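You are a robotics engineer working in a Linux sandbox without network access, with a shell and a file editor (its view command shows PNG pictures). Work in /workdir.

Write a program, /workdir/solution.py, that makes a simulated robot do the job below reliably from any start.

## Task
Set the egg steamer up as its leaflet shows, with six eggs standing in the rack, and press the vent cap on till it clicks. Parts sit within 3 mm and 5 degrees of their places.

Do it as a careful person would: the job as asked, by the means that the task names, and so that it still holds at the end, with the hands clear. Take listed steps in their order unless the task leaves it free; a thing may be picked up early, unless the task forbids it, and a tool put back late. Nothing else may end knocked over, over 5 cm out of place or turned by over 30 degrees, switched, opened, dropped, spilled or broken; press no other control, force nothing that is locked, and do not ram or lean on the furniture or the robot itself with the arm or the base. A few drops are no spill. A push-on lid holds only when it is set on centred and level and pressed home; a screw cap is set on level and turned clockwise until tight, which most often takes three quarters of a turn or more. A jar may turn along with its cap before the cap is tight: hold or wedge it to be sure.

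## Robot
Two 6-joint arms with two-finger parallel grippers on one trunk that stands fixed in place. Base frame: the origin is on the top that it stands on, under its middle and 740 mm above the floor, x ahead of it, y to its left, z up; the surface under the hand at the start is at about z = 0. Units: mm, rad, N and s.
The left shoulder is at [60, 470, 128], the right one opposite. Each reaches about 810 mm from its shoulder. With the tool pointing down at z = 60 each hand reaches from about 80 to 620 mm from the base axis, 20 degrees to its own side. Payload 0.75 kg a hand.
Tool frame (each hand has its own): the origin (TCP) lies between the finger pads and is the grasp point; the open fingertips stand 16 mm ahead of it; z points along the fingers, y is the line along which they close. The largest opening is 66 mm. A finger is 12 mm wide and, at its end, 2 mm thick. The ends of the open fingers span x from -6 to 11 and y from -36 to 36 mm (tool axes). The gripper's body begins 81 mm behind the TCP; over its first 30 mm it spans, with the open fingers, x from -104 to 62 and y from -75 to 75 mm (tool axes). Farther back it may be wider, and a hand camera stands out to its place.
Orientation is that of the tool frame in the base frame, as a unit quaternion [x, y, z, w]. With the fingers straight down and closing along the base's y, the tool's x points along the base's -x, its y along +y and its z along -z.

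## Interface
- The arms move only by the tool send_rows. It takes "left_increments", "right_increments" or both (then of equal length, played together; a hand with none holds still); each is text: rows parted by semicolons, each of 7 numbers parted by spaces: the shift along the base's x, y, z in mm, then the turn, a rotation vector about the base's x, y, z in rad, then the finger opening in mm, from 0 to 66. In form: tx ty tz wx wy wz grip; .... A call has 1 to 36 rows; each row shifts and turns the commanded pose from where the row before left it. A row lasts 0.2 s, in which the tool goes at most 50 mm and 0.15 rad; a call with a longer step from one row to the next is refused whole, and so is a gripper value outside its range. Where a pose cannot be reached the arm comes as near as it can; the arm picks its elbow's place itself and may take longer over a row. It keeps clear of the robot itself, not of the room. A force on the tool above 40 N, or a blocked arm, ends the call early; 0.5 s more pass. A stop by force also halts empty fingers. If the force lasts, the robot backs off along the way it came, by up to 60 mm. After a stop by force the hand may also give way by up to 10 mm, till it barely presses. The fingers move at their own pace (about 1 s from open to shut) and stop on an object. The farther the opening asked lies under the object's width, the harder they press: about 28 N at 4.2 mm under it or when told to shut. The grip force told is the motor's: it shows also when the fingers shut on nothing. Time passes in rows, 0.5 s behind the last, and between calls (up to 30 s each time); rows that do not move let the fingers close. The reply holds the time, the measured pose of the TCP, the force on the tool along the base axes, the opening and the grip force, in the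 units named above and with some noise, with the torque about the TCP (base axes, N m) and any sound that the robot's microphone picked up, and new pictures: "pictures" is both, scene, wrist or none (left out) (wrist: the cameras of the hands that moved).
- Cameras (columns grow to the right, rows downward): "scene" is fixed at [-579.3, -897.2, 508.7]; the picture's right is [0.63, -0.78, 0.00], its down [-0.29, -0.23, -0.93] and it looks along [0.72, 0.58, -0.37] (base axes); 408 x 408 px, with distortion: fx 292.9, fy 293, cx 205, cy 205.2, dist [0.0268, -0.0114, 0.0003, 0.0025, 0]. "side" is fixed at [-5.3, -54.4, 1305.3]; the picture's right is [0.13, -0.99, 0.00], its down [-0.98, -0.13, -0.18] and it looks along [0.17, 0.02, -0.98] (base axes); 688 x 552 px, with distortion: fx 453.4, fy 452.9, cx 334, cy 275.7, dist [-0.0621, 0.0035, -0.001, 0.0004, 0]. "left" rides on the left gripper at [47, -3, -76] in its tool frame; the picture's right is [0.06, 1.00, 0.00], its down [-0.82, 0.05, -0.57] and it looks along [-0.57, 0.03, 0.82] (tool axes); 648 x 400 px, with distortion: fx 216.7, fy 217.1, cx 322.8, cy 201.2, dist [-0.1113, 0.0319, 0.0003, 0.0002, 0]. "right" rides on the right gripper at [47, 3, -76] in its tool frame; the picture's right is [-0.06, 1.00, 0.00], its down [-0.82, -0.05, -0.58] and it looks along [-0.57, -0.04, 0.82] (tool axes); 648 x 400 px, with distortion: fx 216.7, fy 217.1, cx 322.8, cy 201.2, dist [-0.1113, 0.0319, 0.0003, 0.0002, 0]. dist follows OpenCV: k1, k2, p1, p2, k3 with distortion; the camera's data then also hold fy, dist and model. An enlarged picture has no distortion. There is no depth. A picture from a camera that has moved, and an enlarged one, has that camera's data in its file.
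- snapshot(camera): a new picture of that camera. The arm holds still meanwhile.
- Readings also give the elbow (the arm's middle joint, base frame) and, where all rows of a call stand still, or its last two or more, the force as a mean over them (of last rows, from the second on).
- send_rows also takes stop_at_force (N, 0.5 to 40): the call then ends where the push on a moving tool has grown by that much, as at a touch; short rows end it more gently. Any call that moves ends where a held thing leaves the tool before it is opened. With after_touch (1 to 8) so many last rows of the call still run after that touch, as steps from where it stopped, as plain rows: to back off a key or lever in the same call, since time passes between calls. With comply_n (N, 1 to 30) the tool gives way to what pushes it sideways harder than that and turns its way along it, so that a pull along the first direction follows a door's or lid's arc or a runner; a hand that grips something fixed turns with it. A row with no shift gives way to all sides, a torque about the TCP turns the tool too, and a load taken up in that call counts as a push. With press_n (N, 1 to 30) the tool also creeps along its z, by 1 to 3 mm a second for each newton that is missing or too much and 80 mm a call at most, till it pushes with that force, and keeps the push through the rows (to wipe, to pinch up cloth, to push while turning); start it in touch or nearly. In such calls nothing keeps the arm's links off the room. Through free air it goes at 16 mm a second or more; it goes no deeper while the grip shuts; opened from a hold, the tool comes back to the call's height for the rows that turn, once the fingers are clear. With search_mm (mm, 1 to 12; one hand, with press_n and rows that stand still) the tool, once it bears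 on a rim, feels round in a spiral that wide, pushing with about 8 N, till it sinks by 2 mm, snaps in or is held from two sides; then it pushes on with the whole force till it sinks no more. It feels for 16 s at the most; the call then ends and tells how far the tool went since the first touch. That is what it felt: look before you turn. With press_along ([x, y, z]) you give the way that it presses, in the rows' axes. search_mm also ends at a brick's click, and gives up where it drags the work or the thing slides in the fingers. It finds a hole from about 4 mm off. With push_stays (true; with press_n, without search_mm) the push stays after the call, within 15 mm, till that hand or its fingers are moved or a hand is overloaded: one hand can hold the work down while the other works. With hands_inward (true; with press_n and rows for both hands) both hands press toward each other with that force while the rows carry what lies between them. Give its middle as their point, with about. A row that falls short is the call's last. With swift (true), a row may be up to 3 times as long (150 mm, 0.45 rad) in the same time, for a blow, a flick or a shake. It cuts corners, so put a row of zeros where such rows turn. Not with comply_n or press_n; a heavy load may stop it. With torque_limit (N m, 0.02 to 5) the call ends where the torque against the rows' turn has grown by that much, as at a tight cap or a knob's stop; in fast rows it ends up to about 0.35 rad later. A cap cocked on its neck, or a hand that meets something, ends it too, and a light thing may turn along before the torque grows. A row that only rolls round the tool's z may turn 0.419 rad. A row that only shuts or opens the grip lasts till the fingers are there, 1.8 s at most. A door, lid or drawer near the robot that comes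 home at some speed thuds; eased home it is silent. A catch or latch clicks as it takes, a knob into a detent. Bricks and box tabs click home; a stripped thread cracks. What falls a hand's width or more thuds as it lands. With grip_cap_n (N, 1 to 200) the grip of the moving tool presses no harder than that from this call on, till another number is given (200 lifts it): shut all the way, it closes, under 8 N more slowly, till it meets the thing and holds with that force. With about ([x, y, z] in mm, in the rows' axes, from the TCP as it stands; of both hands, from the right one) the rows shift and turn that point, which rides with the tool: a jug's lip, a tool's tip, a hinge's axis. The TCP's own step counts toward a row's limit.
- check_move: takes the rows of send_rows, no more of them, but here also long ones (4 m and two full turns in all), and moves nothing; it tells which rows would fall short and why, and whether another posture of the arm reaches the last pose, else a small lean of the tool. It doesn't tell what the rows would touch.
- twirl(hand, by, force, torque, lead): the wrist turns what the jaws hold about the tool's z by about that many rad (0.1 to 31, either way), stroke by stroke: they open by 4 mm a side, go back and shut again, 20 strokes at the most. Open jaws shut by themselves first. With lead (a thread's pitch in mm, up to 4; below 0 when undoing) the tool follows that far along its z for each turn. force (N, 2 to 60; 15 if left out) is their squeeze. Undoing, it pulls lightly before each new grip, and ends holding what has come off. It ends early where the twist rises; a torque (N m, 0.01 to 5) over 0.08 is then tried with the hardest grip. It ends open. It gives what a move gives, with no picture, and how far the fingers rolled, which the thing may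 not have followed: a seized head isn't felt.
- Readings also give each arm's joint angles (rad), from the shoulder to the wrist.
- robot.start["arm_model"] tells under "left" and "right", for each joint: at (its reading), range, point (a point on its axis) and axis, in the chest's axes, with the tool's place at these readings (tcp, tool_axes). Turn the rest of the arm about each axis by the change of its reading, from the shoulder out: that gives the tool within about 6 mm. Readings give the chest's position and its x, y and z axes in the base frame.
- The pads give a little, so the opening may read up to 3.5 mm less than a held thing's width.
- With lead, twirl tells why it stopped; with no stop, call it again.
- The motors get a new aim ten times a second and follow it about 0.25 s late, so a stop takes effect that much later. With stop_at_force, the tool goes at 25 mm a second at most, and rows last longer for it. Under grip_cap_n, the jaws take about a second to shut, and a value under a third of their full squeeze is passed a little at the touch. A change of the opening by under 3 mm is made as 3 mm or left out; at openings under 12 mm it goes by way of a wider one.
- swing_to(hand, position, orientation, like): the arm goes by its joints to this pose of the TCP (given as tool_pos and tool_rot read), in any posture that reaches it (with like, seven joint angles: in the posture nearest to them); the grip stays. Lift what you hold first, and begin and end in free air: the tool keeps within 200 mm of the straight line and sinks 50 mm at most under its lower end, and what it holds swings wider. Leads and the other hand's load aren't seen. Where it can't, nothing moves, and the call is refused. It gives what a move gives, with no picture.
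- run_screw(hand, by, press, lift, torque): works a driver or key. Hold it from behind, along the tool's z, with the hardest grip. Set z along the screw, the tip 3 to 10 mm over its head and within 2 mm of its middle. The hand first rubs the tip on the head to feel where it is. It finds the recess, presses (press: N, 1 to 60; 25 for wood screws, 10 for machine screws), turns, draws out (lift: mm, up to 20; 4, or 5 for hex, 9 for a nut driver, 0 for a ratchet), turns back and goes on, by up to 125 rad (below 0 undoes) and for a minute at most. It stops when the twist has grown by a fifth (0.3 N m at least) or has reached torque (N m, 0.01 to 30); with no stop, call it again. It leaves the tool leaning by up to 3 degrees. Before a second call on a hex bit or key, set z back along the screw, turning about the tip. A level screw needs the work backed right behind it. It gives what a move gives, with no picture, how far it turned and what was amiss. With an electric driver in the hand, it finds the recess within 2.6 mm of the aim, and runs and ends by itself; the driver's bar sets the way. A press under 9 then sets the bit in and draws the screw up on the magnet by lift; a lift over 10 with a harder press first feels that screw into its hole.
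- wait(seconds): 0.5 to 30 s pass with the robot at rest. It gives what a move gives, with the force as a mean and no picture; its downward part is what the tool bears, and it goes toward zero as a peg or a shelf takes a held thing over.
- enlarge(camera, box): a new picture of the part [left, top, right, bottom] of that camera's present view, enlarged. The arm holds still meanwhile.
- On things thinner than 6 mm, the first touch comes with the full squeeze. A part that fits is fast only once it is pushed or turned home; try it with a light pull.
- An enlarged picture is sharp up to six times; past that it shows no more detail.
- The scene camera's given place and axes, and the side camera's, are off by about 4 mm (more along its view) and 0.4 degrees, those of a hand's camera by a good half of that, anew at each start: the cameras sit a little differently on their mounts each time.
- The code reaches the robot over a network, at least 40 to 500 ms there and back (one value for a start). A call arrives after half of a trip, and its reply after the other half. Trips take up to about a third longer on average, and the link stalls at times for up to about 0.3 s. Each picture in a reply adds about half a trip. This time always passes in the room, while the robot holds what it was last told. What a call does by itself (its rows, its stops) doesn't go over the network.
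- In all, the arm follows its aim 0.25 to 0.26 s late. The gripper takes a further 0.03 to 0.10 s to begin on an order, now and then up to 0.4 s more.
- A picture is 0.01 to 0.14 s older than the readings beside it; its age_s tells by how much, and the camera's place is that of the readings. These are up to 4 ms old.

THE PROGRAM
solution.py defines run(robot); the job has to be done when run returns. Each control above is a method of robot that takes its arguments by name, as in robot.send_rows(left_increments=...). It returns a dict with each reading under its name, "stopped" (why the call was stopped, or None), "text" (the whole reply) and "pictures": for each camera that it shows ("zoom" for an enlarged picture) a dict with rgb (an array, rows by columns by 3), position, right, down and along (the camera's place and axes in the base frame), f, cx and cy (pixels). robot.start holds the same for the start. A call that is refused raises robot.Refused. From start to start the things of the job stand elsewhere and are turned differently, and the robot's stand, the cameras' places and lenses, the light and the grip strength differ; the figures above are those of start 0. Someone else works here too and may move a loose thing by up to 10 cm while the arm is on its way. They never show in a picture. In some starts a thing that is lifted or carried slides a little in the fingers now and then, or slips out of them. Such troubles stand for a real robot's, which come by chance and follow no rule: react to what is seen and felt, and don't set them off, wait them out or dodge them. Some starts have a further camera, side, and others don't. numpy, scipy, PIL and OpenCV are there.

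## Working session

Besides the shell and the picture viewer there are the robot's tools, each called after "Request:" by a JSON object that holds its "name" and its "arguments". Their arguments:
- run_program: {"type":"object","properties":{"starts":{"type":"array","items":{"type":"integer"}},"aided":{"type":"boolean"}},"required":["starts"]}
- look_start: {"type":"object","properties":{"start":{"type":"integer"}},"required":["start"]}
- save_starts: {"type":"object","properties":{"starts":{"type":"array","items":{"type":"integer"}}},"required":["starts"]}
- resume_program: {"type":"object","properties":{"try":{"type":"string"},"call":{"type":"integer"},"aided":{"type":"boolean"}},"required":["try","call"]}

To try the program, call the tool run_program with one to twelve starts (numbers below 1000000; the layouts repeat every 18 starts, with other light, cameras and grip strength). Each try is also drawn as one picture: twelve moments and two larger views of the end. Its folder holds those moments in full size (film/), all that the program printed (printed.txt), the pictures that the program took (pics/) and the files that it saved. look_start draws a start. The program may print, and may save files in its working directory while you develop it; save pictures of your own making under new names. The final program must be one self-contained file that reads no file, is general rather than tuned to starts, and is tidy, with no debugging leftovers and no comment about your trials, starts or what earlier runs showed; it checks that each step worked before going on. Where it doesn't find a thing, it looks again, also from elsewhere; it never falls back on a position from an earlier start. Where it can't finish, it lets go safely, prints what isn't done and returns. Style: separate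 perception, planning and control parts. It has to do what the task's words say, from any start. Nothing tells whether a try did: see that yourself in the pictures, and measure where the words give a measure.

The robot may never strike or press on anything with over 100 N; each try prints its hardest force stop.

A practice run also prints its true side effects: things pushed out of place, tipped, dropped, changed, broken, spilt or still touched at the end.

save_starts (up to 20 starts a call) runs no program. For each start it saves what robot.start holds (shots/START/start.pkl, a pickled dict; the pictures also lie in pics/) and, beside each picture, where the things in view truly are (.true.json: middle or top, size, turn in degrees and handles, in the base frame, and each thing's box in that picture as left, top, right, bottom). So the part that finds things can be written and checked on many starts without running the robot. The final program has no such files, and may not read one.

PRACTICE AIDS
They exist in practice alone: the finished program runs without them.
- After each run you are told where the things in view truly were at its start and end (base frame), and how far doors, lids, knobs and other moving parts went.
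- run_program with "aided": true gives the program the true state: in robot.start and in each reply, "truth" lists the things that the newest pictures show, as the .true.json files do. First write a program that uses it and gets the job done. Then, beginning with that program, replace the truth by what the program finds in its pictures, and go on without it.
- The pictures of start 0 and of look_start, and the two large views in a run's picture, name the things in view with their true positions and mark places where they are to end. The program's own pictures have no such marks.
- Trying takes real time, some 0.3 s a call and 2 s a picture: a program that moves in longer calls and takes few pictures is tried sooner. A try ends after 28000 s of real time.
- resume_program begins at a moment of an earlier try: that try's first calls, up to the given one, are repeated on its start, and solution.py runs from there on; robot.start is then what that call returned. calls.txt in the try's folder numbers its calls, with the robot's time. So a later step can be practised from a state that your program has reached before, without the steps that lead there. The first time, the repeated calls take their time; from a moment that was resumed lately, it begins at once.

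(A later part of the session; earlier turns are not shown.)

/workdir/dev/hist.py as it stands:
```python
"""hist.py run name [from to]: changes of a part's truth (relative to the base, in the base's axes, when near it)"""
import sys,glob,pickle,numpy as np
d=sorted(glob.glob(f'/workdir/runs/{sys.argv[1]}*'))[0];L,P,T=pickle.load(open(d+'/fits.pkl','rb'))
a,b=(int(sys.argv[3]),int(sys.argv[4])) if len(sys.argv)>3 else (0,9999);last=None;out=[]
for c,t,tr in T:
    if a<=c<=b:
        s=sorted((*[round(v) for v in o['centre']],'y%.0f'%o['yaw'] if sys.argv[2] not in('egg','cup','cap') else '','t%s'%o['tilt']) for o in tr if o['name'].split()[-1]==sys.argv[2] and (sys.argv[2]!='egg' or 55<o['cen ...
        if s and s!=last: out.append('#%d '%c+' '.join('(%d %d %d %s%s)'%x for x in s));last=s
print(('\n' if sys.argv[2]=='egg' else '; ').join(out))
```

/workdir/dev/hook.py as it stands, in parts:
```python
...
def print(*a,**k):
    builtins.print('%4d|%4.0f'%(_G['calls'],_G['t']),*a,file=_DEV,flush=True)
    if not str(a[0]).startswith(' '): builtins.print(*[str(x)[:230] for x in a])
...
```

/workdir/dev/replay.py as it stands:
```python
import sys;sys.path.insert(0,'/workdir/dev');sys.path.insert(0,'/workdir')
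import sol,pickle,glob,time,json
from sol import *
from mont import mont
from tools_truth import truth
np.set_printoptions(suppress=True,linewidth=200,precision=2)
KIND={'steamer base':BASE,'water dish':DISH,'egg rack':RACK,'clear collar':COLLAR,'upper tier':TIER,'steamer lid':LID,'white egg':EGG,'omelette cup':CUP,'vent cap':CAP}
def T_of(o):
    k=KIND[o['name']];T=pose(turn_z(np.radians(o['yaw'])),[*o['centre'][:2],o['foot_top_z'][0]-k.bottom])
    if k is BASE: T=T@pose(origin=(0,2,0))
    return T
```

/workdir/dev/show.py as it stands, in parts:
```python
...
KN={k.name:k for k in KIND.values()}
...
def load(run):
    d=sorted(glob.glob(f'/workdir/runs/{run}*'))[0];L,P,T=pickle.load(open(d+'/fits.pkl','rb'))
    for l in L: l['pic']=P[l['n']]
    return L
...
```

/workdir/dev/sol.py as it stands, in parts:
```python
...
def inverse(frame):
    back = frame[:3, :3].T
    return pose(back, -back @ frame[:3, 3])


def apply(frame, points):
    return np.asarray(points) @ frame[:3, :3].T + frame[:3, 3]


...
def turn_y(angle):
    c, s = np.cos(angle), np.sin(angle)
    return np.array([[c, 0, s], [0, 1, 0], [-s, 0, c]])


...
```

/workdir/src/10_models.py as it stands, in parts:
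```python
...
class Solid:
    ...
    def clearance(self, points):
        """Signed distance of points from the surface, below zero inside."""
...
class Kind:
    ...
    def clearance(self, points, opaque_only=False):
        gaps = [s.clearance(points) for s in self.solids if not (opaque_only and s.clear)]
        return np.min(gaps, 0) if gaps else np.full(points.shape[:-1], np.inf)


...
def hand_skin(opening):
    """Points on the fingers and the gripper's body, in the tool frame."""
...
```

```bash
cd /workdir; W=170 dev/lg 036_start9 106 141 "settle|misfit|fingers|LOW|JOINT|held|REPLY"
```

```text
 109 fingers (60,) 59.8 0.0
 112 settle 1.2/1.5 calls 1 [0.3 -0.7 -1.4] [0.2 0.1 -0.1] F [-0.6, -1.0, 3.4]
 113 fingers (0, 12) 41.9 11.6
 115 #115 left egg held sc 0.81 wk 0.74 seen 0.79 [0.9 0.3 -1] [0.2 -0.1 0]
 115 #115 left egg held wide sc 0.86 wk 0.80 seen 0.78 [1.2 1 -1.5] [3.5 -2.4 -1.5]
 115 LOW egg 0.2s len 29 stand 72 72 72 76 76 61
 117 #117 left egg held sc 0.96 wk 0.90 seen 0.78 [-0.2 0.1 -0.1] [-0.1 -0.1 0]
 117 #117 JOINT 3 sc 0.77 wk 0.71 [0 -0.2 0.3] [0 0 0.1]
 119 #119 left egg held sc 0.96 wk 0.91 seen 0.77 [-0.1 0 0.1] [-0.1 0 0]
 119 #119 JOINT 3 sc 0.78 wk 0.73 [-0.1 0.1 0] [0 0 0]
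 122 settle 0.5/1.3 calls 3 [-0.4 0.2 -0.5] [-0.2 0 -0.2] F [0.4, 0.8, 2.5]
 123 #123 left egg held sc 0.95 wk 0.90 seen 0.77 [0 0 0.1] [-0.1 0 -0.1]
 123 #123 JOINT 3 sc 0.51 wk 0.44 [0.1 0 0.1] [0 0 0]
 123 #123 JOINT 3 sc 0.51 wk 0.45 [0.3 0 0.1] [0 0 0]
 123 misfit egg [2.5 2] [0.6 -0.3 3.5]
 125 #125 left egg held sc 0.94 wk 0.88 seen 0.78 [0 0.1 0] [-0.1 0 0]
 125 #125 JOINT 3 sc 0.78 wk 0.74 [-0.2 0.1 -0.2] [0 0 0]
 126 settle 0.5/1.3 calls 1 [0.2 0.2 0] [0.1 0.1 0.1] F [0.3, -1.2, 3.3]
 127 #127 left egg held sc 0.81 wk 0.73 seen 0.77 [0 0 0.8] [-0.2 -0.1 0]
 127 #127 left egg held wide sc 0.92 wk 0.87 seen 0.81 [0 -0.1 0] [-6.2 -2.9 -0.2]
 127 #127 JOINT 3 sc 0.52 wk 0.44 [0 -0.1 0.1] [0 0 0]
 127 #127 JOINT 3 sc 0.52 wk 0.45 [0.1 -0.2 0.1] [0 0 0]
 127 misfit egg [1.9 4.3] [-0.1 -0.4 3.5]
 129 #129 left egg held sc 0.95 wk 0.89 seen 0.81 [0 0 -0.3] [-0.2 -0.1 0]
 129 #129 JOINT 3 sc 0.77 wk 0.73 [0.1 -0.2 0] [0 0 0]
 133 settle 0.5/1.3 calls 4 [0 0.2 0] [-0.1 0 0] F [-1.0, 0.6, 5.3]
 134 #134 left egg held sc 0.50 wk 0.45 seen 0.81 [-0.6 1.4 0.5] [-1.2 -0.6 0.1]
 134 #134 left egg held wide sc 0.65 wk 0.56 seen 0.81 [-2 4 -3.8] [3 1.6 0]
 134 #134 JOINT 3 sc 0.76 wk 0.72 [0 0.1 0.1] [0 0 0]
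 134 misfit egg [1 1.8] [-0.8 0 3]
 136 #136 left egg held sc 0.62 wk 0.54 seen 0.81 [-0.2 0.5 -0.4] [-0.8 -0.5 0.1]
 136 #136 left egg held wide sc 0.92 wk 0.82 seen 0.81 [0.6 -1.2 1.5] [-14.3 -7.4 0.2]
 136 #136 JOINT 3 sc 0.77 wk 0.72 [0.1 -0.1 -0.1] [0 0 0]
 140 settle 0.5/1.3 calls 4 [0.3 0.4 6.7] [0.2 -0.6 0.4] F [0.5, -1.1, 18.6]
 141 #141 left egg held sc 0.84 wk 0.75 seen 0.77 [0 0 0.2] [-0.4 -0.2 0.1]
 141 #141 left egg held wide sc 0.87 wk 0.71 seen 0.84 [-0.1 0.2 0.4] [-3.8 -1.9 -0.1]
 141 #141 JOINT 3 sc 0.78 wk 0.72 [-0.1 0.1 0.2] [0 0.1 0]
 141 misfit egg [4.8 5.2] [-6.5 1.3 6.6]
 141 misfit egg [4.8 5.2] [-6.5 1.3 6.6]
```

```bash
cd /workdir; W=170 dev/lg 036_start9 119 127 "" | cut -c1-140; python dev/show.py 036_start9 119 123 127 141 -n
```

```text
 119 #119 left egg held sc 0.96 wk 0.91 seen 0.77 [-0.1 0 0.1] [-0.1 0 0]
 119 -> egg | err [1.9 0.3 -0.2] lean 46 tt 45 ye 0.0
 119 #119 JOINT 3 sc 0.78 wk 0.73 [-0.1 0.1 0] [0 0 0]
 119 -> base | err [1.1 -0.2 -0.7] lean 0 tt 0 ye 0.0
 119 #119 left base sc 0.82 wk 0.78 seen 0.26 [0 0.1 0] [0 0 0]
 119 #119 left base wide sc 0.82 wk 0.78 seen 0.26 [0 0.1 0] [0 0 0]
 119 -> base | err [1.1 -0.2 -0.7] lean 0 tt 0 ye 0.0
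 119 #119 left rack sc 0.78 wk 0.69 seen 0.30 [-0.2 0 0.1] [0 0 0]
 119 #119 left rack wide sc 0.77 wk 0.68 seen 0.30 [-0.3 0 0.1] [0 0 0]
 119 -> rack | err [1.4 -0.1 -0.3] lean 0 tt 0 ye -0.0
 122 settle 0.5/1.3 calls 3 [-0.4 0.2 -0.5] [-0.2 0 -0.2] F [0.4, 0.8, 2.5]
 123 #123 left egg held sc 0.95 wk 0.90 seen 0.77 [0 0 0.1] [-0.1 0 -0.1]
 123 -> egg | err [1.2 0.1 -0.4] lean 46 tt 45 ye 0.0
 123 #123 JOINT 3 sc 0.51 wk 0.44 [0.1 0 0.1] [0 0 0]
 123 #123 JOINT 3 sc 0.51 wk 0.45 [0.3 0 0.1] [0 0 0]
 123 -> base | err [1.1 -0.2 -0.7] lean 0 tt 0 ye 0.0
 123 #123 left base sc 0.88 wk 0.84 seen 0.23 [0.1 0 0] [0 0 0]
 123 -> base | err [1.2 -0.2 -0.7] lean 0 tt 0 ye 0.0
 123 #123 left rack sc 0.57 wk 0.54 seen 0.28 [0.6 -1.1 0.8] [-0.2 0.1 0.2]
 123 #123 left rack wide sc 0.78 wk 0.67 seen 0.27 [1.1 -2 0.2] [0 0 0.6]
 123 -> rack | err [1.5 -0.1 -0.2] lean 0 tt 0 ye 0.5
 123 misfit egg [2.5 2] [0.6 -0.3 3.5]
 125 #125 left egg held sc 0.94 wk 0.88 seen 0.78 [0 0.1 0] [-0.1 0 0]
 125 -> egg | err [1.7 0 -0.7] lean 46 tt 45 ye 0.0
 125 #125 JOINT 3 sc 0.78 wk 0.74 [-0.2 0.1 -0.2] [0 0 0]
 125 -> base | err [1.2 -0.2 -0.7] lean 0 tt 0 ye 0.0
 125 #125 left base sc 0.81 wk 0.76 seen 0.27 [-0.2 0 -0.1] [0 0 0]
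 125 #125 left base wide sc 0.81 wk 0.76 seen 0.27 [-0.2 0 -0.2] [0 0 0]
 125 -> base | err [1.1 -0.2 -0.7] lean 0 tt 0 ye 0.0
 125 #125 left rack sc 0.79 wk 0.71 seen 0.30 [-0.2 0 0] [0 0 0]
 125 #125 left rack wide sc 0.80 wk 0.72 seen 0.30 [-0.3 0.1 0] [0 0 0]
 125 -> rack | err [1.4 -0.1 -0.2] lean 0 tt 0 ye 0.5
 126 settle 0.5/1.3 calls 1 [0.2 0.2 0] [0.1 0.1 0.1] F [0.3, -1.2, 3.3]
 127 #127 left egg held sc 0.81 wk 0.73 seen 0.77 [0 0 0.8] [-0.2 -0.1 0]
 127 #127 left egg held wide sc 0.92 wk 0.87 seen 0.81 [0 -0.1 0] [-6.2 -2.9 -0.2]
 127 -> egg | err [1.4 -0.3 -0.2] lean 53 tt 49 ye 0.0
 127 #127 JOINT 3 sc 0.52 wk 0.44 [0 -0.1 0.1] [0 0 0]
 127 #127 JOINT 3 sc 0.52 wk 0.45 [0.1 -0.2 0.1] [0 0 0]
 127 -> base | err [1.1 -0.2 -0.7] lean 0 tt 0 ye 0.0
 127 #127 left base sc 0.86 wk 0.82 seen 0.24 [0 -0.1 0] [0 0 0]
 127 #127 left base wide sc 0.86 wk 0.82 seen 0.24 [0 -0.1 0] [0 0 -0.1]
 127 -> base | err [1.1 -0.3 -0.7] lean 0 tt 0 ye 0.0
 127 #127 left rack sc 0.46 wk 0.41 seen 0.28 [0.6 -0.9 0.6] [-0.1 0 0.2]
 127 #127 left rack wide sc 0.69 wk 0.64 seen 0.27 [1.3 -1.9 0.2] [-0.1 0 0.4]
 127 -> rack | err [1.6 0 -0.2] lean 0 tt 0 ye -0.0
 127 misfit egg [1.9 4.3] [-0.1 -0.4 3.5]
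```

View /workdir/tmp/m0.png

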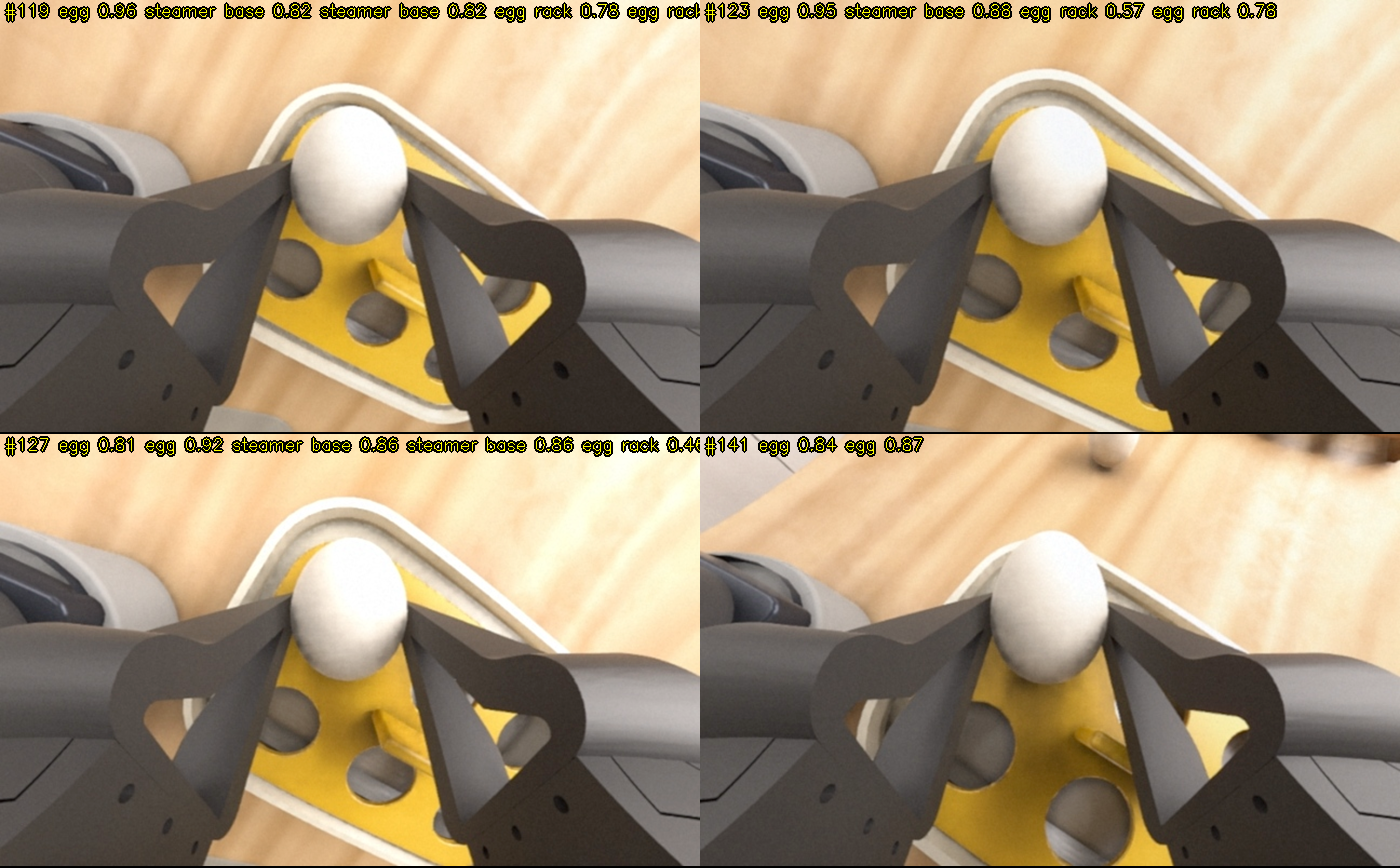

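```bash
cd /workdir; W=150 dev/lg 036_start9 283 307 "settle|misfit|fingers|LOW|JOINT|held|REPLY|-> egg|-> base" | cut -c1-130; echo; W=150 dev/lg 036_start9 428 460 "settle|misfit|fingers|LOW|REPLY|-> egg" | cut -c1-130
```

```text
 284 #284 left egg held sc 0.93 wk 0.87 seen 0.70 [-0.8 -1.6 -0.5] [0.3 0.1 -0.1]
 284 -> egg | err [1.3 0.5 0.3] lean 96 tt 99 ye 0.0
 284 LOW egg 0.2s len 369 stand 52 16 18 26 28 29 34 38 42 45 53 63 64 66 74 78 90 90 90 89
 287 #287 left egg held sc 0.87 wk 0.76 seen 0.70 [-0.1 0.2 0.1] [-0.2 0 0]
 287 #287 left egg held wide sc 0.90 wk 0.79 seen 0.71 [0 -0.1 -0.6] [-3.1 -1.4 -0.1]
 287 -> egg | err [2.6 -0.4 0] lean 23 tt 27 ye 0.0
 287 #287 JOINT 5 sc 0.81 wk 0.75 [0.1 0.5 -0.1] [0.1 0 0.1]
 287 -> rack | err [2.3 0.3 -0.2] lean 0 tt 0 ye -0.0
 289 #289 left egg held sc 0.94 wk 0.89 seen 0.70 [0 0 0.1] [-0.2 0 0]
 289 -> egg | err [1.9 0.3 -0.1] lean 23 tt 26 ye 0.0
 289 #289 JOINT 5 sc 0.80 wk 0.74 [0 0.1 0.1] [0.1 0 0.1]
 289 -> rack | err [2.3 0.3 -0.2] lean 0 tt 0 ye -0.0
 291 settle 0.5/1.3 calls 2 [-0.1 0.2 -0.1] [-0.1 0.1 0.1] F [-0.6, -0.4, 2.8]
 292 #292 left egg held sc 0.95 wk 0.90 seen 0.70 [0.1 0 0.1] [-0.2 -0.1 0]
 292 -> egg | err [2.2 -0.4 -0.1] lean 23 tt 26 ye 0.0
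 292 #292 JOINT 5 sc 0.32 wk 0.22 [0.6 -0.7 -0.3] [0.2 0.1 0.1]
 292 #292 JOINT 5 sc 0.60 wk 0.57 [1.5 -1.6 0] [0.1 -0.1 0.1]
 292 -> rack | err [2.7 -0.3 -0.1] lean 0 tt 0 ye 0.0
 292 misfit egg [2.1 0.9] [1.2 0.2 3.2]
 294 #294 left egg held sc 0.94 wk 0.89 seen 0.70 [0 0 0] [-0.2 0 0]
 294 -> egg | err [2 0.2 0.4] lean 23 tt 26 ye 0.0
 294 #294 JOINT 5 sc 0.79 wk 0.74 [0 0.1 -0.3] [0.1 0.1 0.1]
 294 -> rack | err [2.7 -0.1 -0.1] lean 0 tt 0 ye 0.1
 298 settle 0.5/1.3 calls 4 [-0.3 -0.5 -0.4] [0.3 0.1 -0.1] F [-3.8, 11.3, 2.6]
 299 #299 left egg held sc 0.36 wk 0.28 seen 0.68 [0.4 -0.5 0.2] [-0.1 -0.1 0]
 299 #299 left egg held wide sc 0.72 wk 0.62 seen 0.76 [-1.2 3.3 -2.3] [-10.9 -5.2 -0.2]
 299 -> egg | err [2 2.2 -3.1] lean 35 tt 47 ye 0.0
 299 #299 JOINT 5 sc 0.59 wk 0.56 [0.6 -1 -0.2] [0.2 0 0.1]
 299 #299 JOINT 5 sc 0.62 wk 0.58 [0.8 -1.3 0] [0.1 0 0.1]
 299 -> rack | err [2.6 0.4 -0.1] lean 0 tt 0 ye -0.0
 299 misfit egg [5.1 3.5] [4 -0.9 1.4]
 301 #301 left egg held sc 0.03 wk 0.02 seen 0.75 [0 0.1 -0.1] [0 0 0]
 301 #301 left egg held wide sc 0.94 wk 0.89 seen 0.79 [-2.7 5.2 12.7] [4.4 1.5 0.2]
 301 -> egg | err [3.1 -0.2 -1.1] lean 30 tt 28 ye 0.0
 301 #301 JOINT 5 sc 0.12 wk 0.10 [-0.2 -0.3 -0.2] [0 0 0]
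 301 #301 JOINT 5 sc 0.58 wk 0.43 [-5.1 -12.7 -0.2] [0.1 -0.2 8.7]
 301 -> rack | err [3.1 0.9 -0.1] lean 0 tt 0 ye 0.4
 305 settle 0.5/1.3 calls 4 [0.7 -0.9 8.7] [-0.6 -0.2 0.2] F [6.1, -15.4, 7.4]
 306 #306 left egg held sc 0.92 wk 0.84 seen 0.79 [-0.2 0.6 1.1] [-1.3 -0.8 0]
 306 -> egg | err [2.8 0.7 -0.5] lean 25 tt 26 ye 0.0
 306 #306 JOINT 5 sc 0.32 wk 0.24 [-0.1 0.7 -0.1] [-0.1 0 -0.3]
 306 #306 JOINT 5 sc 0.50 wk 0.44 [-4 5.6 0] [0.1 0.1 1.6]
 306 #306 JOINT 5 sc 0.50 wk 0.44 [-4 5.7 -0.1] [0.1 0.1 1.6]

 428 -> egg | err [1.7 -0.3 0.3] lean 99 tt 99 ye 0.0
 428 LOW egg 0.2s len 302 stand 57 57 57 68 95 97 97 97 97 97 97 97 97 97 97 97 97
 431 -> egg | err [1.8 -0.2 -0.8] lean 23 tt 23 ye 0.0
 431 -> rack | err [2.6 -0.2 -0.2] lean 0 tt 0 ye -0.1
 433 -> egg | err [2 0.5 -0.8] lean 23 tt 23 ye 0.0
 433 -> rack | err [2.6 -0.1 -0.2] lean 0 tt 0 ye -0.0
 437 settle 0.5/1.3 calls 4 [0.4 -2.2 10.1] [-0.6 0.6 0.8] F [-0.3, 1.2, 17.0]
 438 -> egg | err [2 -0.2 -1.1] lean 22 tt 22 ye 0.0
 438 -> rack | err [2 -0.4 -0.2] lean 0 tt 0 ye 0.3
 438 misfit egg [1.4 11.9] [-1.5 1.1 13.6]
 440 -> egg | err [2.1 -0.5 -0.5] lean 24 tt 24 ye 0.0
 440 -> rack | err [1.8 -0.7 -0.2] lean 0 tt 0 ye 0.4
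 444 settle 0.5/1.3 calls 4 [1 -2.2 11.3] [-0.2 0.5 0.8] F [0.5, -1.0, 19.4]
 445 -> egg | err [2 -0.7 0.1] lean 23 tt 22 ye 0.0
 445 -> rack | err [1.3 -0.4 -0.2] lean 0 tt 0 ye 0.4
 445 misfit egg [2.4 11.6] [-3.3 0.2 13.6]
 447 -> egg | err [2.3 -0.9 -0.3] lean 24 tt 24 ye 0.0
 447 -> rack | err [1.8 -0.7 -0.2] lean 0 tt 0 ye 0.3
 451 settle 0.5/1.3 calls 4 [0.3 -1.1 13] [-0.4 0.4 0.3] F [-0.1, 5.8, 24.3]
 452 -> egg | err [2.3 -0.6 -1.2] lean 22 tt 22 ye 0.0
 452 -> rack | err [2.2 -0.2 -0.2] lean 0 tt 0 ye -0.3
 452 misfit egg [7.5 11.2] [-8.2 -2.3 13.3]
 454 -> egg | err [2.2 -0.7 -0.6] lean 24 tt 24 ye 0.0
 454 -> rack | err [1.6 0.2 -0.2] lean 0 tt 0 ye 0.4
 458 settle 0.5/1.3 calls 4 [0.9 -1 11.4] [-0.3 0.5 0.8] F [0.8, 3.2, 25.9]
 459 -> egg | err [2.7 0.4 -0.7] lean 23 tt 22 ye 0.0
 459 -> rack | err [1.6 0.4 -0.2] lean 0 tt 0 ye -0.4
 459 misfit egg [3 11.4] [-4 -0.5 13.4]
 459 misfit egg [3 11.4] [-4 -0.5 13.4]
```

```bash
cd /workdir; sed -n 205,235p src/10_models.py; cat > tmp/q.py <<'EOF'
import sys;sys.path.insert(0,'/workdir/dev')
from show import *
L=load('036_start9')
for n in (433,438,459,292):
    l=[l for l in L if l['n']==n][0];T=l['tool'];print(n,T[:3,3],'z',T[:3,2],'x',T[:3,0],'q',l['q']);s=apply(T,hand_skin(42));print('  lowest',s[s[:,2].argmin()],[(k,B[:3,3].round(),round(KN[k].clearance(apply(inverse(B),s)).min(),1)) for k,B in l['bodies']])
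EOF
python tmp/q.py; python dev/show.py 036_start9 433 438 -n; python dev/hist.py 036_start9 egg 425 460 | head -20
```

```text
def finger_corners(side, opening, back):
    """Corners of a finger's section, `back` behind its tip, in the tool frame."""
    inner, outer = 0.07 * back, min(2.15 + 0.39 * back, 27)
    return np.array([(x, side * (opening / 2 + y), FINGERTIP[2] - back)
                     for x in (8.2 + 0.214 * back, -1.7 - 0.302 * back) for y in (inner, outer)])


def finger_edges(opening):
    """The fingertips' silhouette (n x 6) in the hand's own camera."""
    edges = []
    for side in (-1, 1):
        tip, root = (finger_corners(side, opening, back) for back in (0, 35))
        edges += [line(tip[1], root[1]), line(tip[2], root[2]), line(tip[0], tip[2], 0.5)[:-5]]
    return np.vstack(edges)


def finger_hulls(opening):
    """Corners of convex pieces that together cover both fingers."""
    hulls = []
    for side in (-1, 1):
        hulls.append(np.vstack([finger_corners(side, opening, back) for back in (0, 55)]))
        hulls.append(np.array([(x, side * (opening / 2 + y), z) for y in (3, 28)
                               for x, z in ((-20, -39), (20, -39), (28, -48), (31, -56),
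                                            (24, -76), (-20, -90))]))
    return hulls


def hand_skin(opening):
    """Points on the fingers and the gripper's body, in the tool frame."""
    points = []
    for side, back in itertools.product((-1, 1), (0, 4, 8, 13, 19, 26, 35, 45, 57, 70, 85)):
433 [193.12  23.82  81.36] z [-0.16 -0.75 -0.64] x [-0.02 -0.65  0.76] q [-1.07  0.39  1.91 -1.37  0.55 -1.38]
  lowest [235.22 159.02  61.03] [('steamer base', array([186.,  47.,  -0.]), np.float64(30.9)), ('egg rack', array([189.,  45.,  43.]), np.float64(6.0)), ('water dish', array([187.,  47.,  22.]), np.float64(30.0)), ('egg', array([127.,  68.,  60.]), np.float64(19.6)), ('egg', array([133.,  10.,  59.]), np.float64(15.3))]
438 [193.03  21.24  74.96] z [-0.16 -0.76 -0.63] x [ 0.   -0.64  0.77] q [-1.07  0.41  1.92 -1.46  0.55 -1.31]
  lowest [232.84 156.67  51.72] [('steamer base', array([186.,  47.,  -0.]), np.float64(23.8)), ('egg rack', array([189.,  45.,  43.]), np.float64(3.0)), ('water dish', array([187.,  47.,  22.]), np.float64(22.7)), ('egg', array([127.,  68.,  60.]), np.float64(16.0)), ('egg', array([133.,  10.,  59.]), np.float64(13.6))]
459 [191.95  22.91  76.45] z [-0.19 -0.76 -0.63] x [-0.01 -0.64  0.77] q [-1.06  0.41  1.92 -1.44  0.58 -1.31]
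  lowest [235.14 157.25  52.89] [('steamer base', array([189.,  42.,  -0.]), np.float64(29.9)), ('egg rack', array([188.,  45.,  43.]), np.float64(1.8)), ('water dish', array([190.,  42.,  22.]), np.float64(28.1)), ('egg', array([127.,  70.,  60.]), np.float64(17.3)), ('egg', array([131.,  12.,  59.]), np.float64(14.4))]
292 [195.89  19.78  65.34] z [-0.17  0.36 -0.92] x [-0.4   0.82  0.4 ] q [-1.26  0.97  0.77 -0.04  1.81 -0.13]
  lowest [173.02  13.88  49.96] [('steamer base', array([195.,  55.,  -0.]), np.float64(16.4)), ('egg rack', array([195.,  54.,  43.]), np.float64(4.0)), ('water dish', array([196.,  54.,  23.]), np.float64(14.0)), ('egg', array([139.,  87.,  60.]), np.float64(51.0)), ('egg', array([135.,  30.,  59.]), np.float64(12.5))]
#428 (125 68 63 t1) (131 10 62 t1)
#438 (125 71 63 t1) (129 14 62 t1)
#440 (125 72 63 t0) (129 14 62 t0)
#445 (125 72 63 t0) (129 14 61 t0)
#452 (125 67 63 t0) (130 9 61 t0)
#454 (125 70 63 t1) (129 12 61 t0)
#459 (125 70 62 t2) (129 12 61 t0)
```

View /workdir/tmp/m0.png

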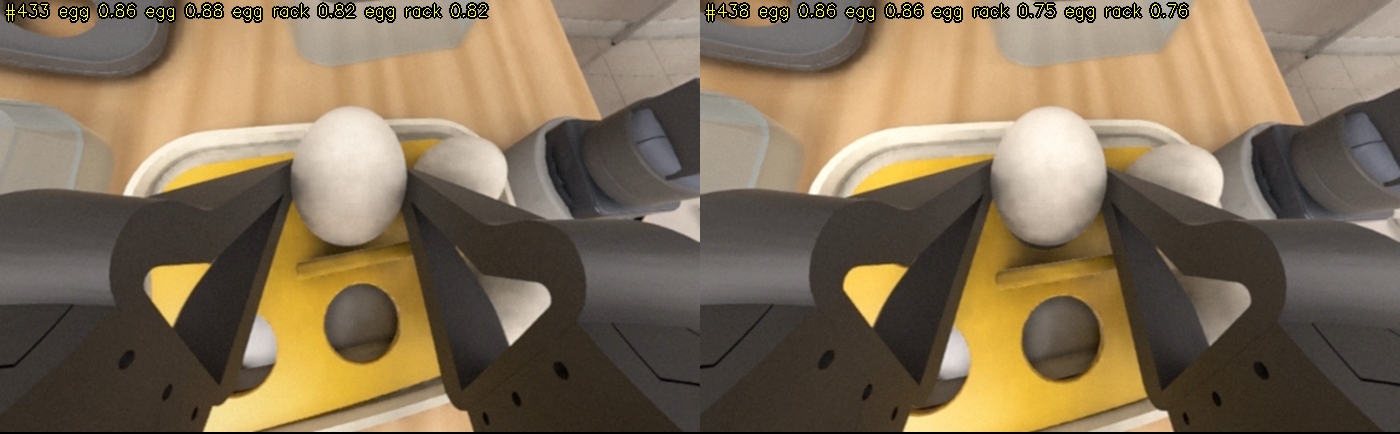

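```bash
cd /workdir; sed -n 232,245p src/10_models.py; sed -n '/^class Clutter/,$p' src/22_finding.py; sed -n '/^class Finder/,/def places/p' src/22_finding.py; cat > tmp/q.py <<'EOF'
import sys;sys.path.insert(0,'/workdir/dev')
from sol import *
a=np.linspace(-np.pi,np.pi,2000);P=np.c_[21.5*np.cos(a),0*a,np.where(a<0,25.5,30.5)*np.sin(a)]
for t in np.arange(0,3.2,.4):
    o=P@turn_y(t).T
    for lv in np.arange(-2,-25,-.05):
        c=o[o[:,2]<lv,0]
        if np.ptp(c)<37.2: break
    print('%.1f dx %.1f dz %.1f'%(t,-(c.max()+c.min())/2,-lv+3-15.6))
EOF
python tmp/q.py
```

```text
def hand_skin(opening):
    """Points on the fingers and the gripper's body, in the tool frame."""
    points = []
    for side, back in itertools.product((-1, 1), (0, 4, 8, 13, 19, 26, 35, 45, 57, 70, 85)):
        corners = finger_corners(side, opening, back)
        points += [corners, (corners[:2] + corners[2:]) / 2]
    boxes = (((-25, 0, 25), np.linspace(-75, 75, 7), (-81, -110)),      # rail
             ((45, 62), (-10, 10), (-72, -95)),                         # hand camera
             ((-60, -82, -104), (-25, 0, 25), (-95, -140)),             # camera bracket
             ((-35, 35), (-35, 35), (-150, -200)))                      # wrist
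    return np.vstack(points + [list(itertools.product(*box)) for box in boxes])


class Linkage:
class Clutter:
    """A map of how much the table shows beside the known parts: 0 is bare, 1 crowded."""

    CELL = Finder.CELL / 2

    def __init__(self):
        shape = np.ceil((TABLE[1] - TABLE[0]) / self.CELL).astype(int)[::-1] + 20
        self.total, self.views = np.zeros(shape), np.zeros(shape)
        self.stand = None       # pose of the wooden egg stand, which hardly shows on wood

    def add(self, finder, things):
        z = 15.0
        colours, known = finder.from_above(z)
        gradients, noise = edge_field(colours)
        busy = np.float32(np.linalg.norm(gradients, axis=2) > 2.5 * noise)
        busy *= cv2.erode(known, np.ones((9, 9)))
        for thing in things:
            cells = (finder.cast(thing.points(), z) - finder.low) / self.CELL
            hull = cv2.convexHull(np.int32(cells))
            cv2.fillPoly(busy, [hull], 0)
            cv2.polylines(busy, [hull], True, 0, 10)
        column, row = np.round((finder.low - TABLE[0]) / self.CELL).astype(int)
        part = np.s_[row:row + len(busy), column:column + busy.shape[1]]
        self.total[part] += np.minimum(3 * cv2.GaussianBlur(busy, (0, 0), 5), 1) * known
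        self.views[part] += known

    def around(self, points):
        """Clutter under each point; what has never been seen counts as half crowded."""
        cells = ((np.clip(points[..., :2], *TABLE) - TABLE[0]) / self.CELL).astype(int)
        columns, rows = cells[..., 0], cells[..., 1]
        return (self.total[rows, columns] + 0.005) / (self.views[rows, columns] + 0.01)


class Finder:
    """Finds likely places of level parts in a picture, redrawn as seen from above."""

    CELL, BORDER = 3.0, 50      # size of a cell of the map; blank cells round it

    def __init__(self, picture, camera_pose):
        self.picture, self.to_camera = picture, inverse(camera_pose)
        self.eye = camera_pose[:3, 3]
        grid = level_grid(*TABLE, 20, 0)
        steep = np.linalg.norm(grid - self.eye, axis=2) < 1.7 * self.eye[2]
        shown = grid[picture.shows(apply(self.to_camera, grid)) & steep][:, :2]
        self.low, self.high = ((shown.min(0), shown.max(0) + 20) if len(shown)
                               else (TABLE[0], TABLE[0] + 20))

    def cast(self, points, z):
        """Where the lines of sight through points meet a level plane."""
        rays = points - self.eye
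        return self.eye[:2] + rays[..., :2] * (z - self.eye[2]) / np.minimum(rays[..., 2:], -1)

    def from_above(self, z):
        """The picture's colours on a level plane in half cells, and where they are known."""
        points = apply(self.to_camera, level_grid(self.low, self.high, self.CELL / 2, z))
        known = cv2.erode(np.uint8(self.picture.shows(points)), np.ones((7, 7)))
        return sample(self.picture.rgb, self.picture.project(points)) * known[..., None], known

    def _directions(self, z):
        colours, known = self.from_above(z)
        field = direction_field(*edge_field(colours)) * cv2.erode(known, np.ones((9, 9)))[..., None]
        field = cv2.GaussianBlur(field, (0, 0), 1.7)[::2, ::2]
        return np.pad(field, ((self.BORDER,) * 2, (self.BORDER,) * 2, (0, 0)))

    def _template(self, kind, frame, z):
        """Cell offsets and directions of a part's outline, cast onto a level plane."""
        edges = kind.outline(apply(inverse(frame), self.eye))
        edges = edges[::len(edges) // 70 + 1]
        flat = self.cast(apply(frame, [edges[:, :3], edges[:, :3] + 0.1 * edges[:, 3:]]), z)
        offsets = np.round((flat[0] - frame[:2, 3]) / self.CELL).astype(int)
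        return (np.clip(offsets, -self.BORDER, self.BORDER),
                -doubled(unit(flat[1] - flat[0])).astype(np.float32) / len(edges))

    def places(self, kind, height, most):
0.0 dx 0.0 dz 0.1
0.4 dx 1.5 dz 0.7
0.8 dx 2.4 dz 1.6
1.2 dx 1.5 dz 2.4
1.6 dx -2.0 dz 3.5
2.0 dx -5.8 dz 4.8
2.4 dx -5.7 dz 4.8
2.8 dx -2.7 dz 3.4
```

```bash
cd /workdir; for r in runs/034* runs/035* runs/036_start3 runs/036_start1 runs/036_start9; do echo $r; grep -E "PLAN|LOW" $r/dev.txt | awk '/PLAN/{p=$0;next} {print substr(p,16,28), substr($0,14,150)}' | grep -v "len [0-9] \|len [0-9][0-9] " | head -7 | sed 's/  */ /g' | cut -c1-140; done
```

```text
runs/034_start10
 egg [291. 384. 30.] left c LOW egg 0.2s len 428 stand 30 30 30 20 16 16 16 16 16 16 16 16 16 16 43 60 60 60 69 86 80 65
 egg [293. 443. 30.] left c LOW egg 0.2s len 475 stand 30 30 30 30 30 30 16 16 16 16 16 16 16 16 16 16 39 56 60 60 76 86 86 86
 egg [352. 441. 29.] left c LOW egg 0.1s len 473 stand 30 30 30 30 30 30 20 16 16 16 16 16 16 16 16 16 34 55 60 60 60 60 60 60
 egg [414. 521. 27.] left c LOW egg 0.2s len 541 stand 83 78 45 30 30 30 30 30 30 30 30 16 16 16 16 16 16 16 16 16 16 31 49 60 60 60 60
 egg [176. 392. 27.] left c LOW egg 0.2s len 396 stand 16 16 16 16 16 16 16 16 16 16 16 16 16 16 16 23 50 60 60 60 61
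 egg [ 99. 329. 22.] left c LOW egg 0.1s len 390 stand 93 73 24 16 16 16 16 16 35 39 69 75 75 75 75 75 75 75 75 75 84
 omelette cup [ 278. -340. LOW omelette cup 0.2s len 368 stand 16 16 16 16 16 16 16 16 16 16 21 62 86 122 122 122 139 142 142 124
runs/034_start11
 egg [ 41. 281. 27.] left c LOW egg 0.1s len 428 stand 57 36 32 16 16 16 16 16 16 16 16 16 44 60 60 60 60 66 73 76 73 66 58
 egg [385. 392. 28.] left c LOW egg 0.1s len 519 stand 30 30 30 27 16 16 16 16 16 16 16 16 16 16 16 44 60 60 60 60 60 60 60 64 64 64
 egg [326. 390. 28.] left c LOW egg 0.1s len 427 stand 31 30 30 26 16 16 16 16 16 16 16 16 16 16 39 56 60 60 60 69 73 76
 egg [265. 446. 28.] left c LOW egg 0.2s len 497 stand 30 30 30 30 30 30 24 16 16 16 16 16 16 16 16 16 16 45 60 60 60 60 61 64 75
 egg [323. 449. 28.] left c LOW egg 0.1s len 423 stand 30 30 30 30 30 30 26 16 16 16 16 16 16 16 16 16 16 39 60 60 60 60
 egg [323. 449. 28.] left c LOW egg 0.1s len 154 stand 30 30 24 16 16 16 16 16 16 16 22
 egg [412. 212. 31.] left c LOW egg 0.1s len 246 stand 16 16 16 16 16 16 16 16 26 47 60 60 60 60 58
runs/034_start16
 egg [180. 303. 27.] left c LOW egg 0.1s len 419 stand 16 16 16 16 16 16 16 16 16 16 16 40 56 60 60 60 60 60 63 63 63 60
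 egg [ 75. 281. 27.] left c LOW egg 0.2s len 495 stand 42 20 16 16 16 16 16 16 16 16 16 16 22 43 57 60 60 60 61 61 60 60 60 61 61
 egg [348. 343. 31.] left c LOW egg 0.1s len 408 stand 30 30 30 26 16 16 16 16 16 16 16 16 16 36 52 60 60 60 60 66 76 58
 egg [348. 401. 31.] left c LOW egg 0.1s len 466 stand 30 30 30 30 30 30 25 16 16 16 16 16 16 16 16 16 46 56 60 60 60 60 69 80
 egg [348. 401. 31.] left c LOW egg 0.1s len 195 stand 80 73 65 60 60 60 60 60 60 53 31 16
 egg [325. 125. 26.] right LOW egg 0.1s len 203 stand 16 16 18 40 55 60 60 60 60 60 68 75 81
 egg [407. 401. 31.] left c LOW egg 0.2s len 452 stand 30 30 30 30 30 30 30 20 16 16 16 16 16 16 16 16 16 16 41 56 60 60 60
runs/035_start1
 egg [ 36. 164. 26.] left c LOW egg 0.1s len 362 stand 17 17 17 17 17 17 17 17 41 61 65 65 65 71 78 78 78 78 74 60
 egg [113. 297. 26.] left c LOW egg 0.1s len 364 stand 17 17 29 45 57 57 57 49 37 61 65 65 65 71 78 78 78 78 75 59
 egg [345. 395. 29.] left c LOW egg 0.1s len 456 stand 38 35 35 29 17 17 17 17 17 17 17 17 33 55 65 65 65 65 65 65 65 65 65 59
 egg [404. 400. 30.] left c LOW egg 0.2s len 476 stand 35 35 35 29 17 17 17 17 17 17 17 17 17 40 56 65 65 65 65 65 65 65 67 67
 egg [282. 448. 29.] left c LOW egg 0.1s len 470 stand 80 56 35 35 36 36 35 18 17 17 17 17 17 17 17 17 43 65 65 65 65 74 85 85
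 egg [132. 202. 21.] left c LOW egg 0.2s len 209 stand 99 97 91 79 78 78 78 78 80 82 87 88 88
 egg [548. 411. 25.] left c LOW egg 0.2s len 498 stand 17 17 17 17 17 17 17 17 17 17 17 17 17 17 17 20 44 59 59 65 65 65 65 70 80
runs/035_start10
 egg [290. 385. 30.] left c LOW egg 0.2s len 426 stand 37 35 35 25 17 17 17 17 17 17 17 17 17 25 48 65 65 65 78 85 81 74
 egg [293. 444. 30.] left c LOW egg 0.1s len 476 stand 35 35 35 35 35 35 25 17 17 17 17 17 17 17 17 20 44 65 65 65 74 91 91 91
 egg [240. 162. 26.] left c LOW egg 0.1s len 187 stand 17 17 40 58 65 65 65 77 91 91 91 91
 egg [352. 442. 29.] left c LOW egg 0.1s len 476 stand 35 35 35 35 35 35 25 17 17 17 17 17 17 17 17 17 44 61 65 65 65 65 65 66
 egg [176. 393. 26.] left c LOW egg 0.2s len 454 stand 17 17 17 17 17 17 17 17 17 17 17 17 17 17 23 46 65 73 93 99 99 99 91 60
 egg [415. 522. 27.] left c LOW egg 0.1s len 543 stand 82 77 58 51 35 35 35 35 35 35 35 24 17 17 17 17 17 17 17 17 17 19 49 65 65 65 65
 egg [304. 32. 62.] left c LOW egg 0.1s len 118 stand 71 64 61 61 61 61 53 43 15
runs/035_start11
 egg [ 40. 280. 27.] left c LOW egg 0.2s len 428 stand 81 63 38 17 17 17 17 17 17 17 17 19 51 65 65 65 65 71 75 78 78 75 60
 egg [169. 157. 26.] left c LOW egg 0.1s len 240 stand 17 17 33 53 65 65 65 65 66 74 74 76 76 74 59
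 egg [385. 392. 28.] left c LOW egg 0.1s len 523 stand 36 35 35 32 17 17 17 17 17 17 17 17 17 17 18 52 65 65 65 65 65 65 65 65 69 70
 egg [367. 254. 26.] left c LOW egg 0.1s len 383 stand 17 17 17 17 17 17 17 17 35 51 65 65 65 65 65 65 65 68 68 68 60
 egg [326. 389. 28.] left c LOW egg 0.1s len 426 stand 35 35 35 35 18 17 17 17 17 17 17 17 17 17 43 65 65 65 65 66 74 87
 egg [264. 446. 28.] left c LOW egg 0.2s len 488 stand 35 40 35 35 35 35 35 17 17 17 17 17 17 17 17 17 17 31 56 65 65 65 69 81 91
 egg [323. 448. 28.] left c LOW egg 0.2s len 504 stand 35 35 35 35 35 35 30 17 17 17 17 17 17 17 17 17 17 45 60 65 65 65 65 71 81 59
runs/035_start6
 egg [196. 401. 25.] left c LOW egg 0.2s len 450 stand 17 17 17 17 17 17 17 17 17 17 17 20 44 61 65 65 65 66 74 74 78 78 69
 egg [290. 402. 31.] left c LOW egg 0.2s len 469 stand 36 35 35 31 17 17 17 17 17 17 17 17 17 44 61 65 65 65 65 65 65 66 65 68
 egg [287. 460. 31.] left c LOW egg 0.2s len 455 stand 35 35 35 35 35 35 25 17 17 17 17 17 17 17 17 40 61 65 65 65 65 74 81 59
 egg [349. 405. 31.] left c LOW egg 0.1s len 419 stand 35 35 35 31 17 17 17 17 17 17 17 17 17 45 61 65 65 65 71 75 78 85
 egg [405. 466. 31.] left c LOW egg 0.1s len 482 stand 36 35 35 35 35 35 30 17 17 17 17 17 17 17 17 17 32 56 65 65 65 65 65 74 59
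 egg [287. 7. 69.] left c LOW egg 0.1s len 219 stand 63 63 63 61 61 61 61 60 52 31 13 13 13
 egg [588. 347. 27.] left c LOW egg 0.2s len 477 stand 17 17 17 17 17 17 17 17 17 17 17 17 17 17 17 17 39 56 65 65 65 65 70 81
runs/036_start3
 egg [280. 293. 26.] left c LOW egg 0.1s len 367 stand 17 17 17 17 17 17 17 17 46 61 65 65 65 65 65 65 65 65 65 65
 egg [202. 298. 25.] left c LOW egg 0.1s len 383 stand 17 17 17 17 17 17 17 17 17 36 55 65 65 65 65 65 65 65 66 65 59
 egg [106. 273. 26.] left c LOW egg 0.1s len 437 stand 17 17 17 17 17 17 17 17 28 50 65 65 65 65 65 68 68 68 65 65 65 68 68
 egg [356. 466. 30.] left c LOW egg 0.2s len 498 stand 38 35 35 35 35 35 24 17 17 17 17 17 17 17 17 17 37 60 65 65 65 65 67 67 80
 egg [321. 172. 26.] left c LOW egg 0.1s len 199 stand 17 28 47 64 65 65 65 65 65 67 67 73 78
 egg [296. 464. 31.] left c LOW egg 0.2s len 477 stand 50 35 35 35 35 35 25 17 17 17 17 17 17 17 17 17 44 65 65 65 65 65 70 81
 egg [530. 424. 26.] left c LOW egg 0.2s len 467 stand 63 46 17 17 17 17 17 17 17 17 17 17 17 17 17 17 17 26 45 65 65 65 65 66
runs/036_start1
 egg [ 36. 164. 26.] left c LOW egg 0.2s len 362 stand 17 17 17 17 17 17 17 17 41 61 65 65 65 71 78 78 78 78 74 60
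 egg [113. 297. 26.] left c LOW egg 0.1s len 365 stand 17 17 27 43 57 57 57 49 41 61 65 65 65 71 78 78 78 78 75 59
 egg [346. 395. 29.] left c LOW egg 0.2s len 456 stand 37 35 35 25 17 17 17 17 17 17 17 17 32 55 65 65 65 65 65 65 65 65 65 59
 egg [403. 398. 30.] left c LOW egg 0.2s len 516 stand 35 35 35 25 17 17 17 17 17 17 17 17 17 17 31 33 45 61 65 65 65 65 65 65 67 69
 egg [281. 447. 30.] left c LOW egg 0.2s len 506 stand 80 56 44 35 35 35 35 24 17 17 17 17 17 17 17 17 17 18 54 65 65 65 66 80 85 60
 egg [547. 409. 25.] left c LOW egg 0.2s len 568 stand 17 17 17 17 17 17 17 17 17 17 17 17 17 17 17 21 31 37 45 65 65 65 65 65 75 78 80 85
 egg [123. 200. 22.] left c LOW egg 0.2s len 233 stand 106 106 106 106 106 106 106 106 106 106 106 106 106 106
runs/036_start9
 egg [ 17. 180. 27.] left c LOW egg 0.1s len 317 stand 17 17 17 17 17 17 17 17 26 49 65 65 65 71 85 85 75 65
 egg [ 96. 281. 27.] left c LOW egg 0.1s len 217 stand 17 17 17 17 17 17 27 46 63 65 65 65 65 59
 egg [ 16. 330. 27.] left c LOW egg 0.2s len 408 stand 17 17 17 17 17 17 17 17 17 17 17 24 48 65 65 67 71 91 91 91 81 59
 egg [255. 519. 31.] left c LOW egg 0.2s len 638 stand 39 44 36 35 35 35 24 17 17 17 17 17 17 17 17 17 17 24 50 65 65 65 65 65 66 74 66 66 6
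 egg [314. 527. 31.] left c LOW egg 0.2s len 575 stand 37 35 35 35 35 35 19 17 17 17 17 17 17 17 17 17 17 17 44 61 65 65 65 65 67 75 75 78 5
 egg [315. 349. 21.] left c LOW egg 0.2s len 369 stand 52 16 18 26 28 29 34 38 42 45 53 63 64 66 74 78 90 90 90 89
 egg [221. 198. 20.] left c LOW egg 0.2s len 226 stand 13 13 13 13 13 13 13 13 27 18 16 13 13 21
```

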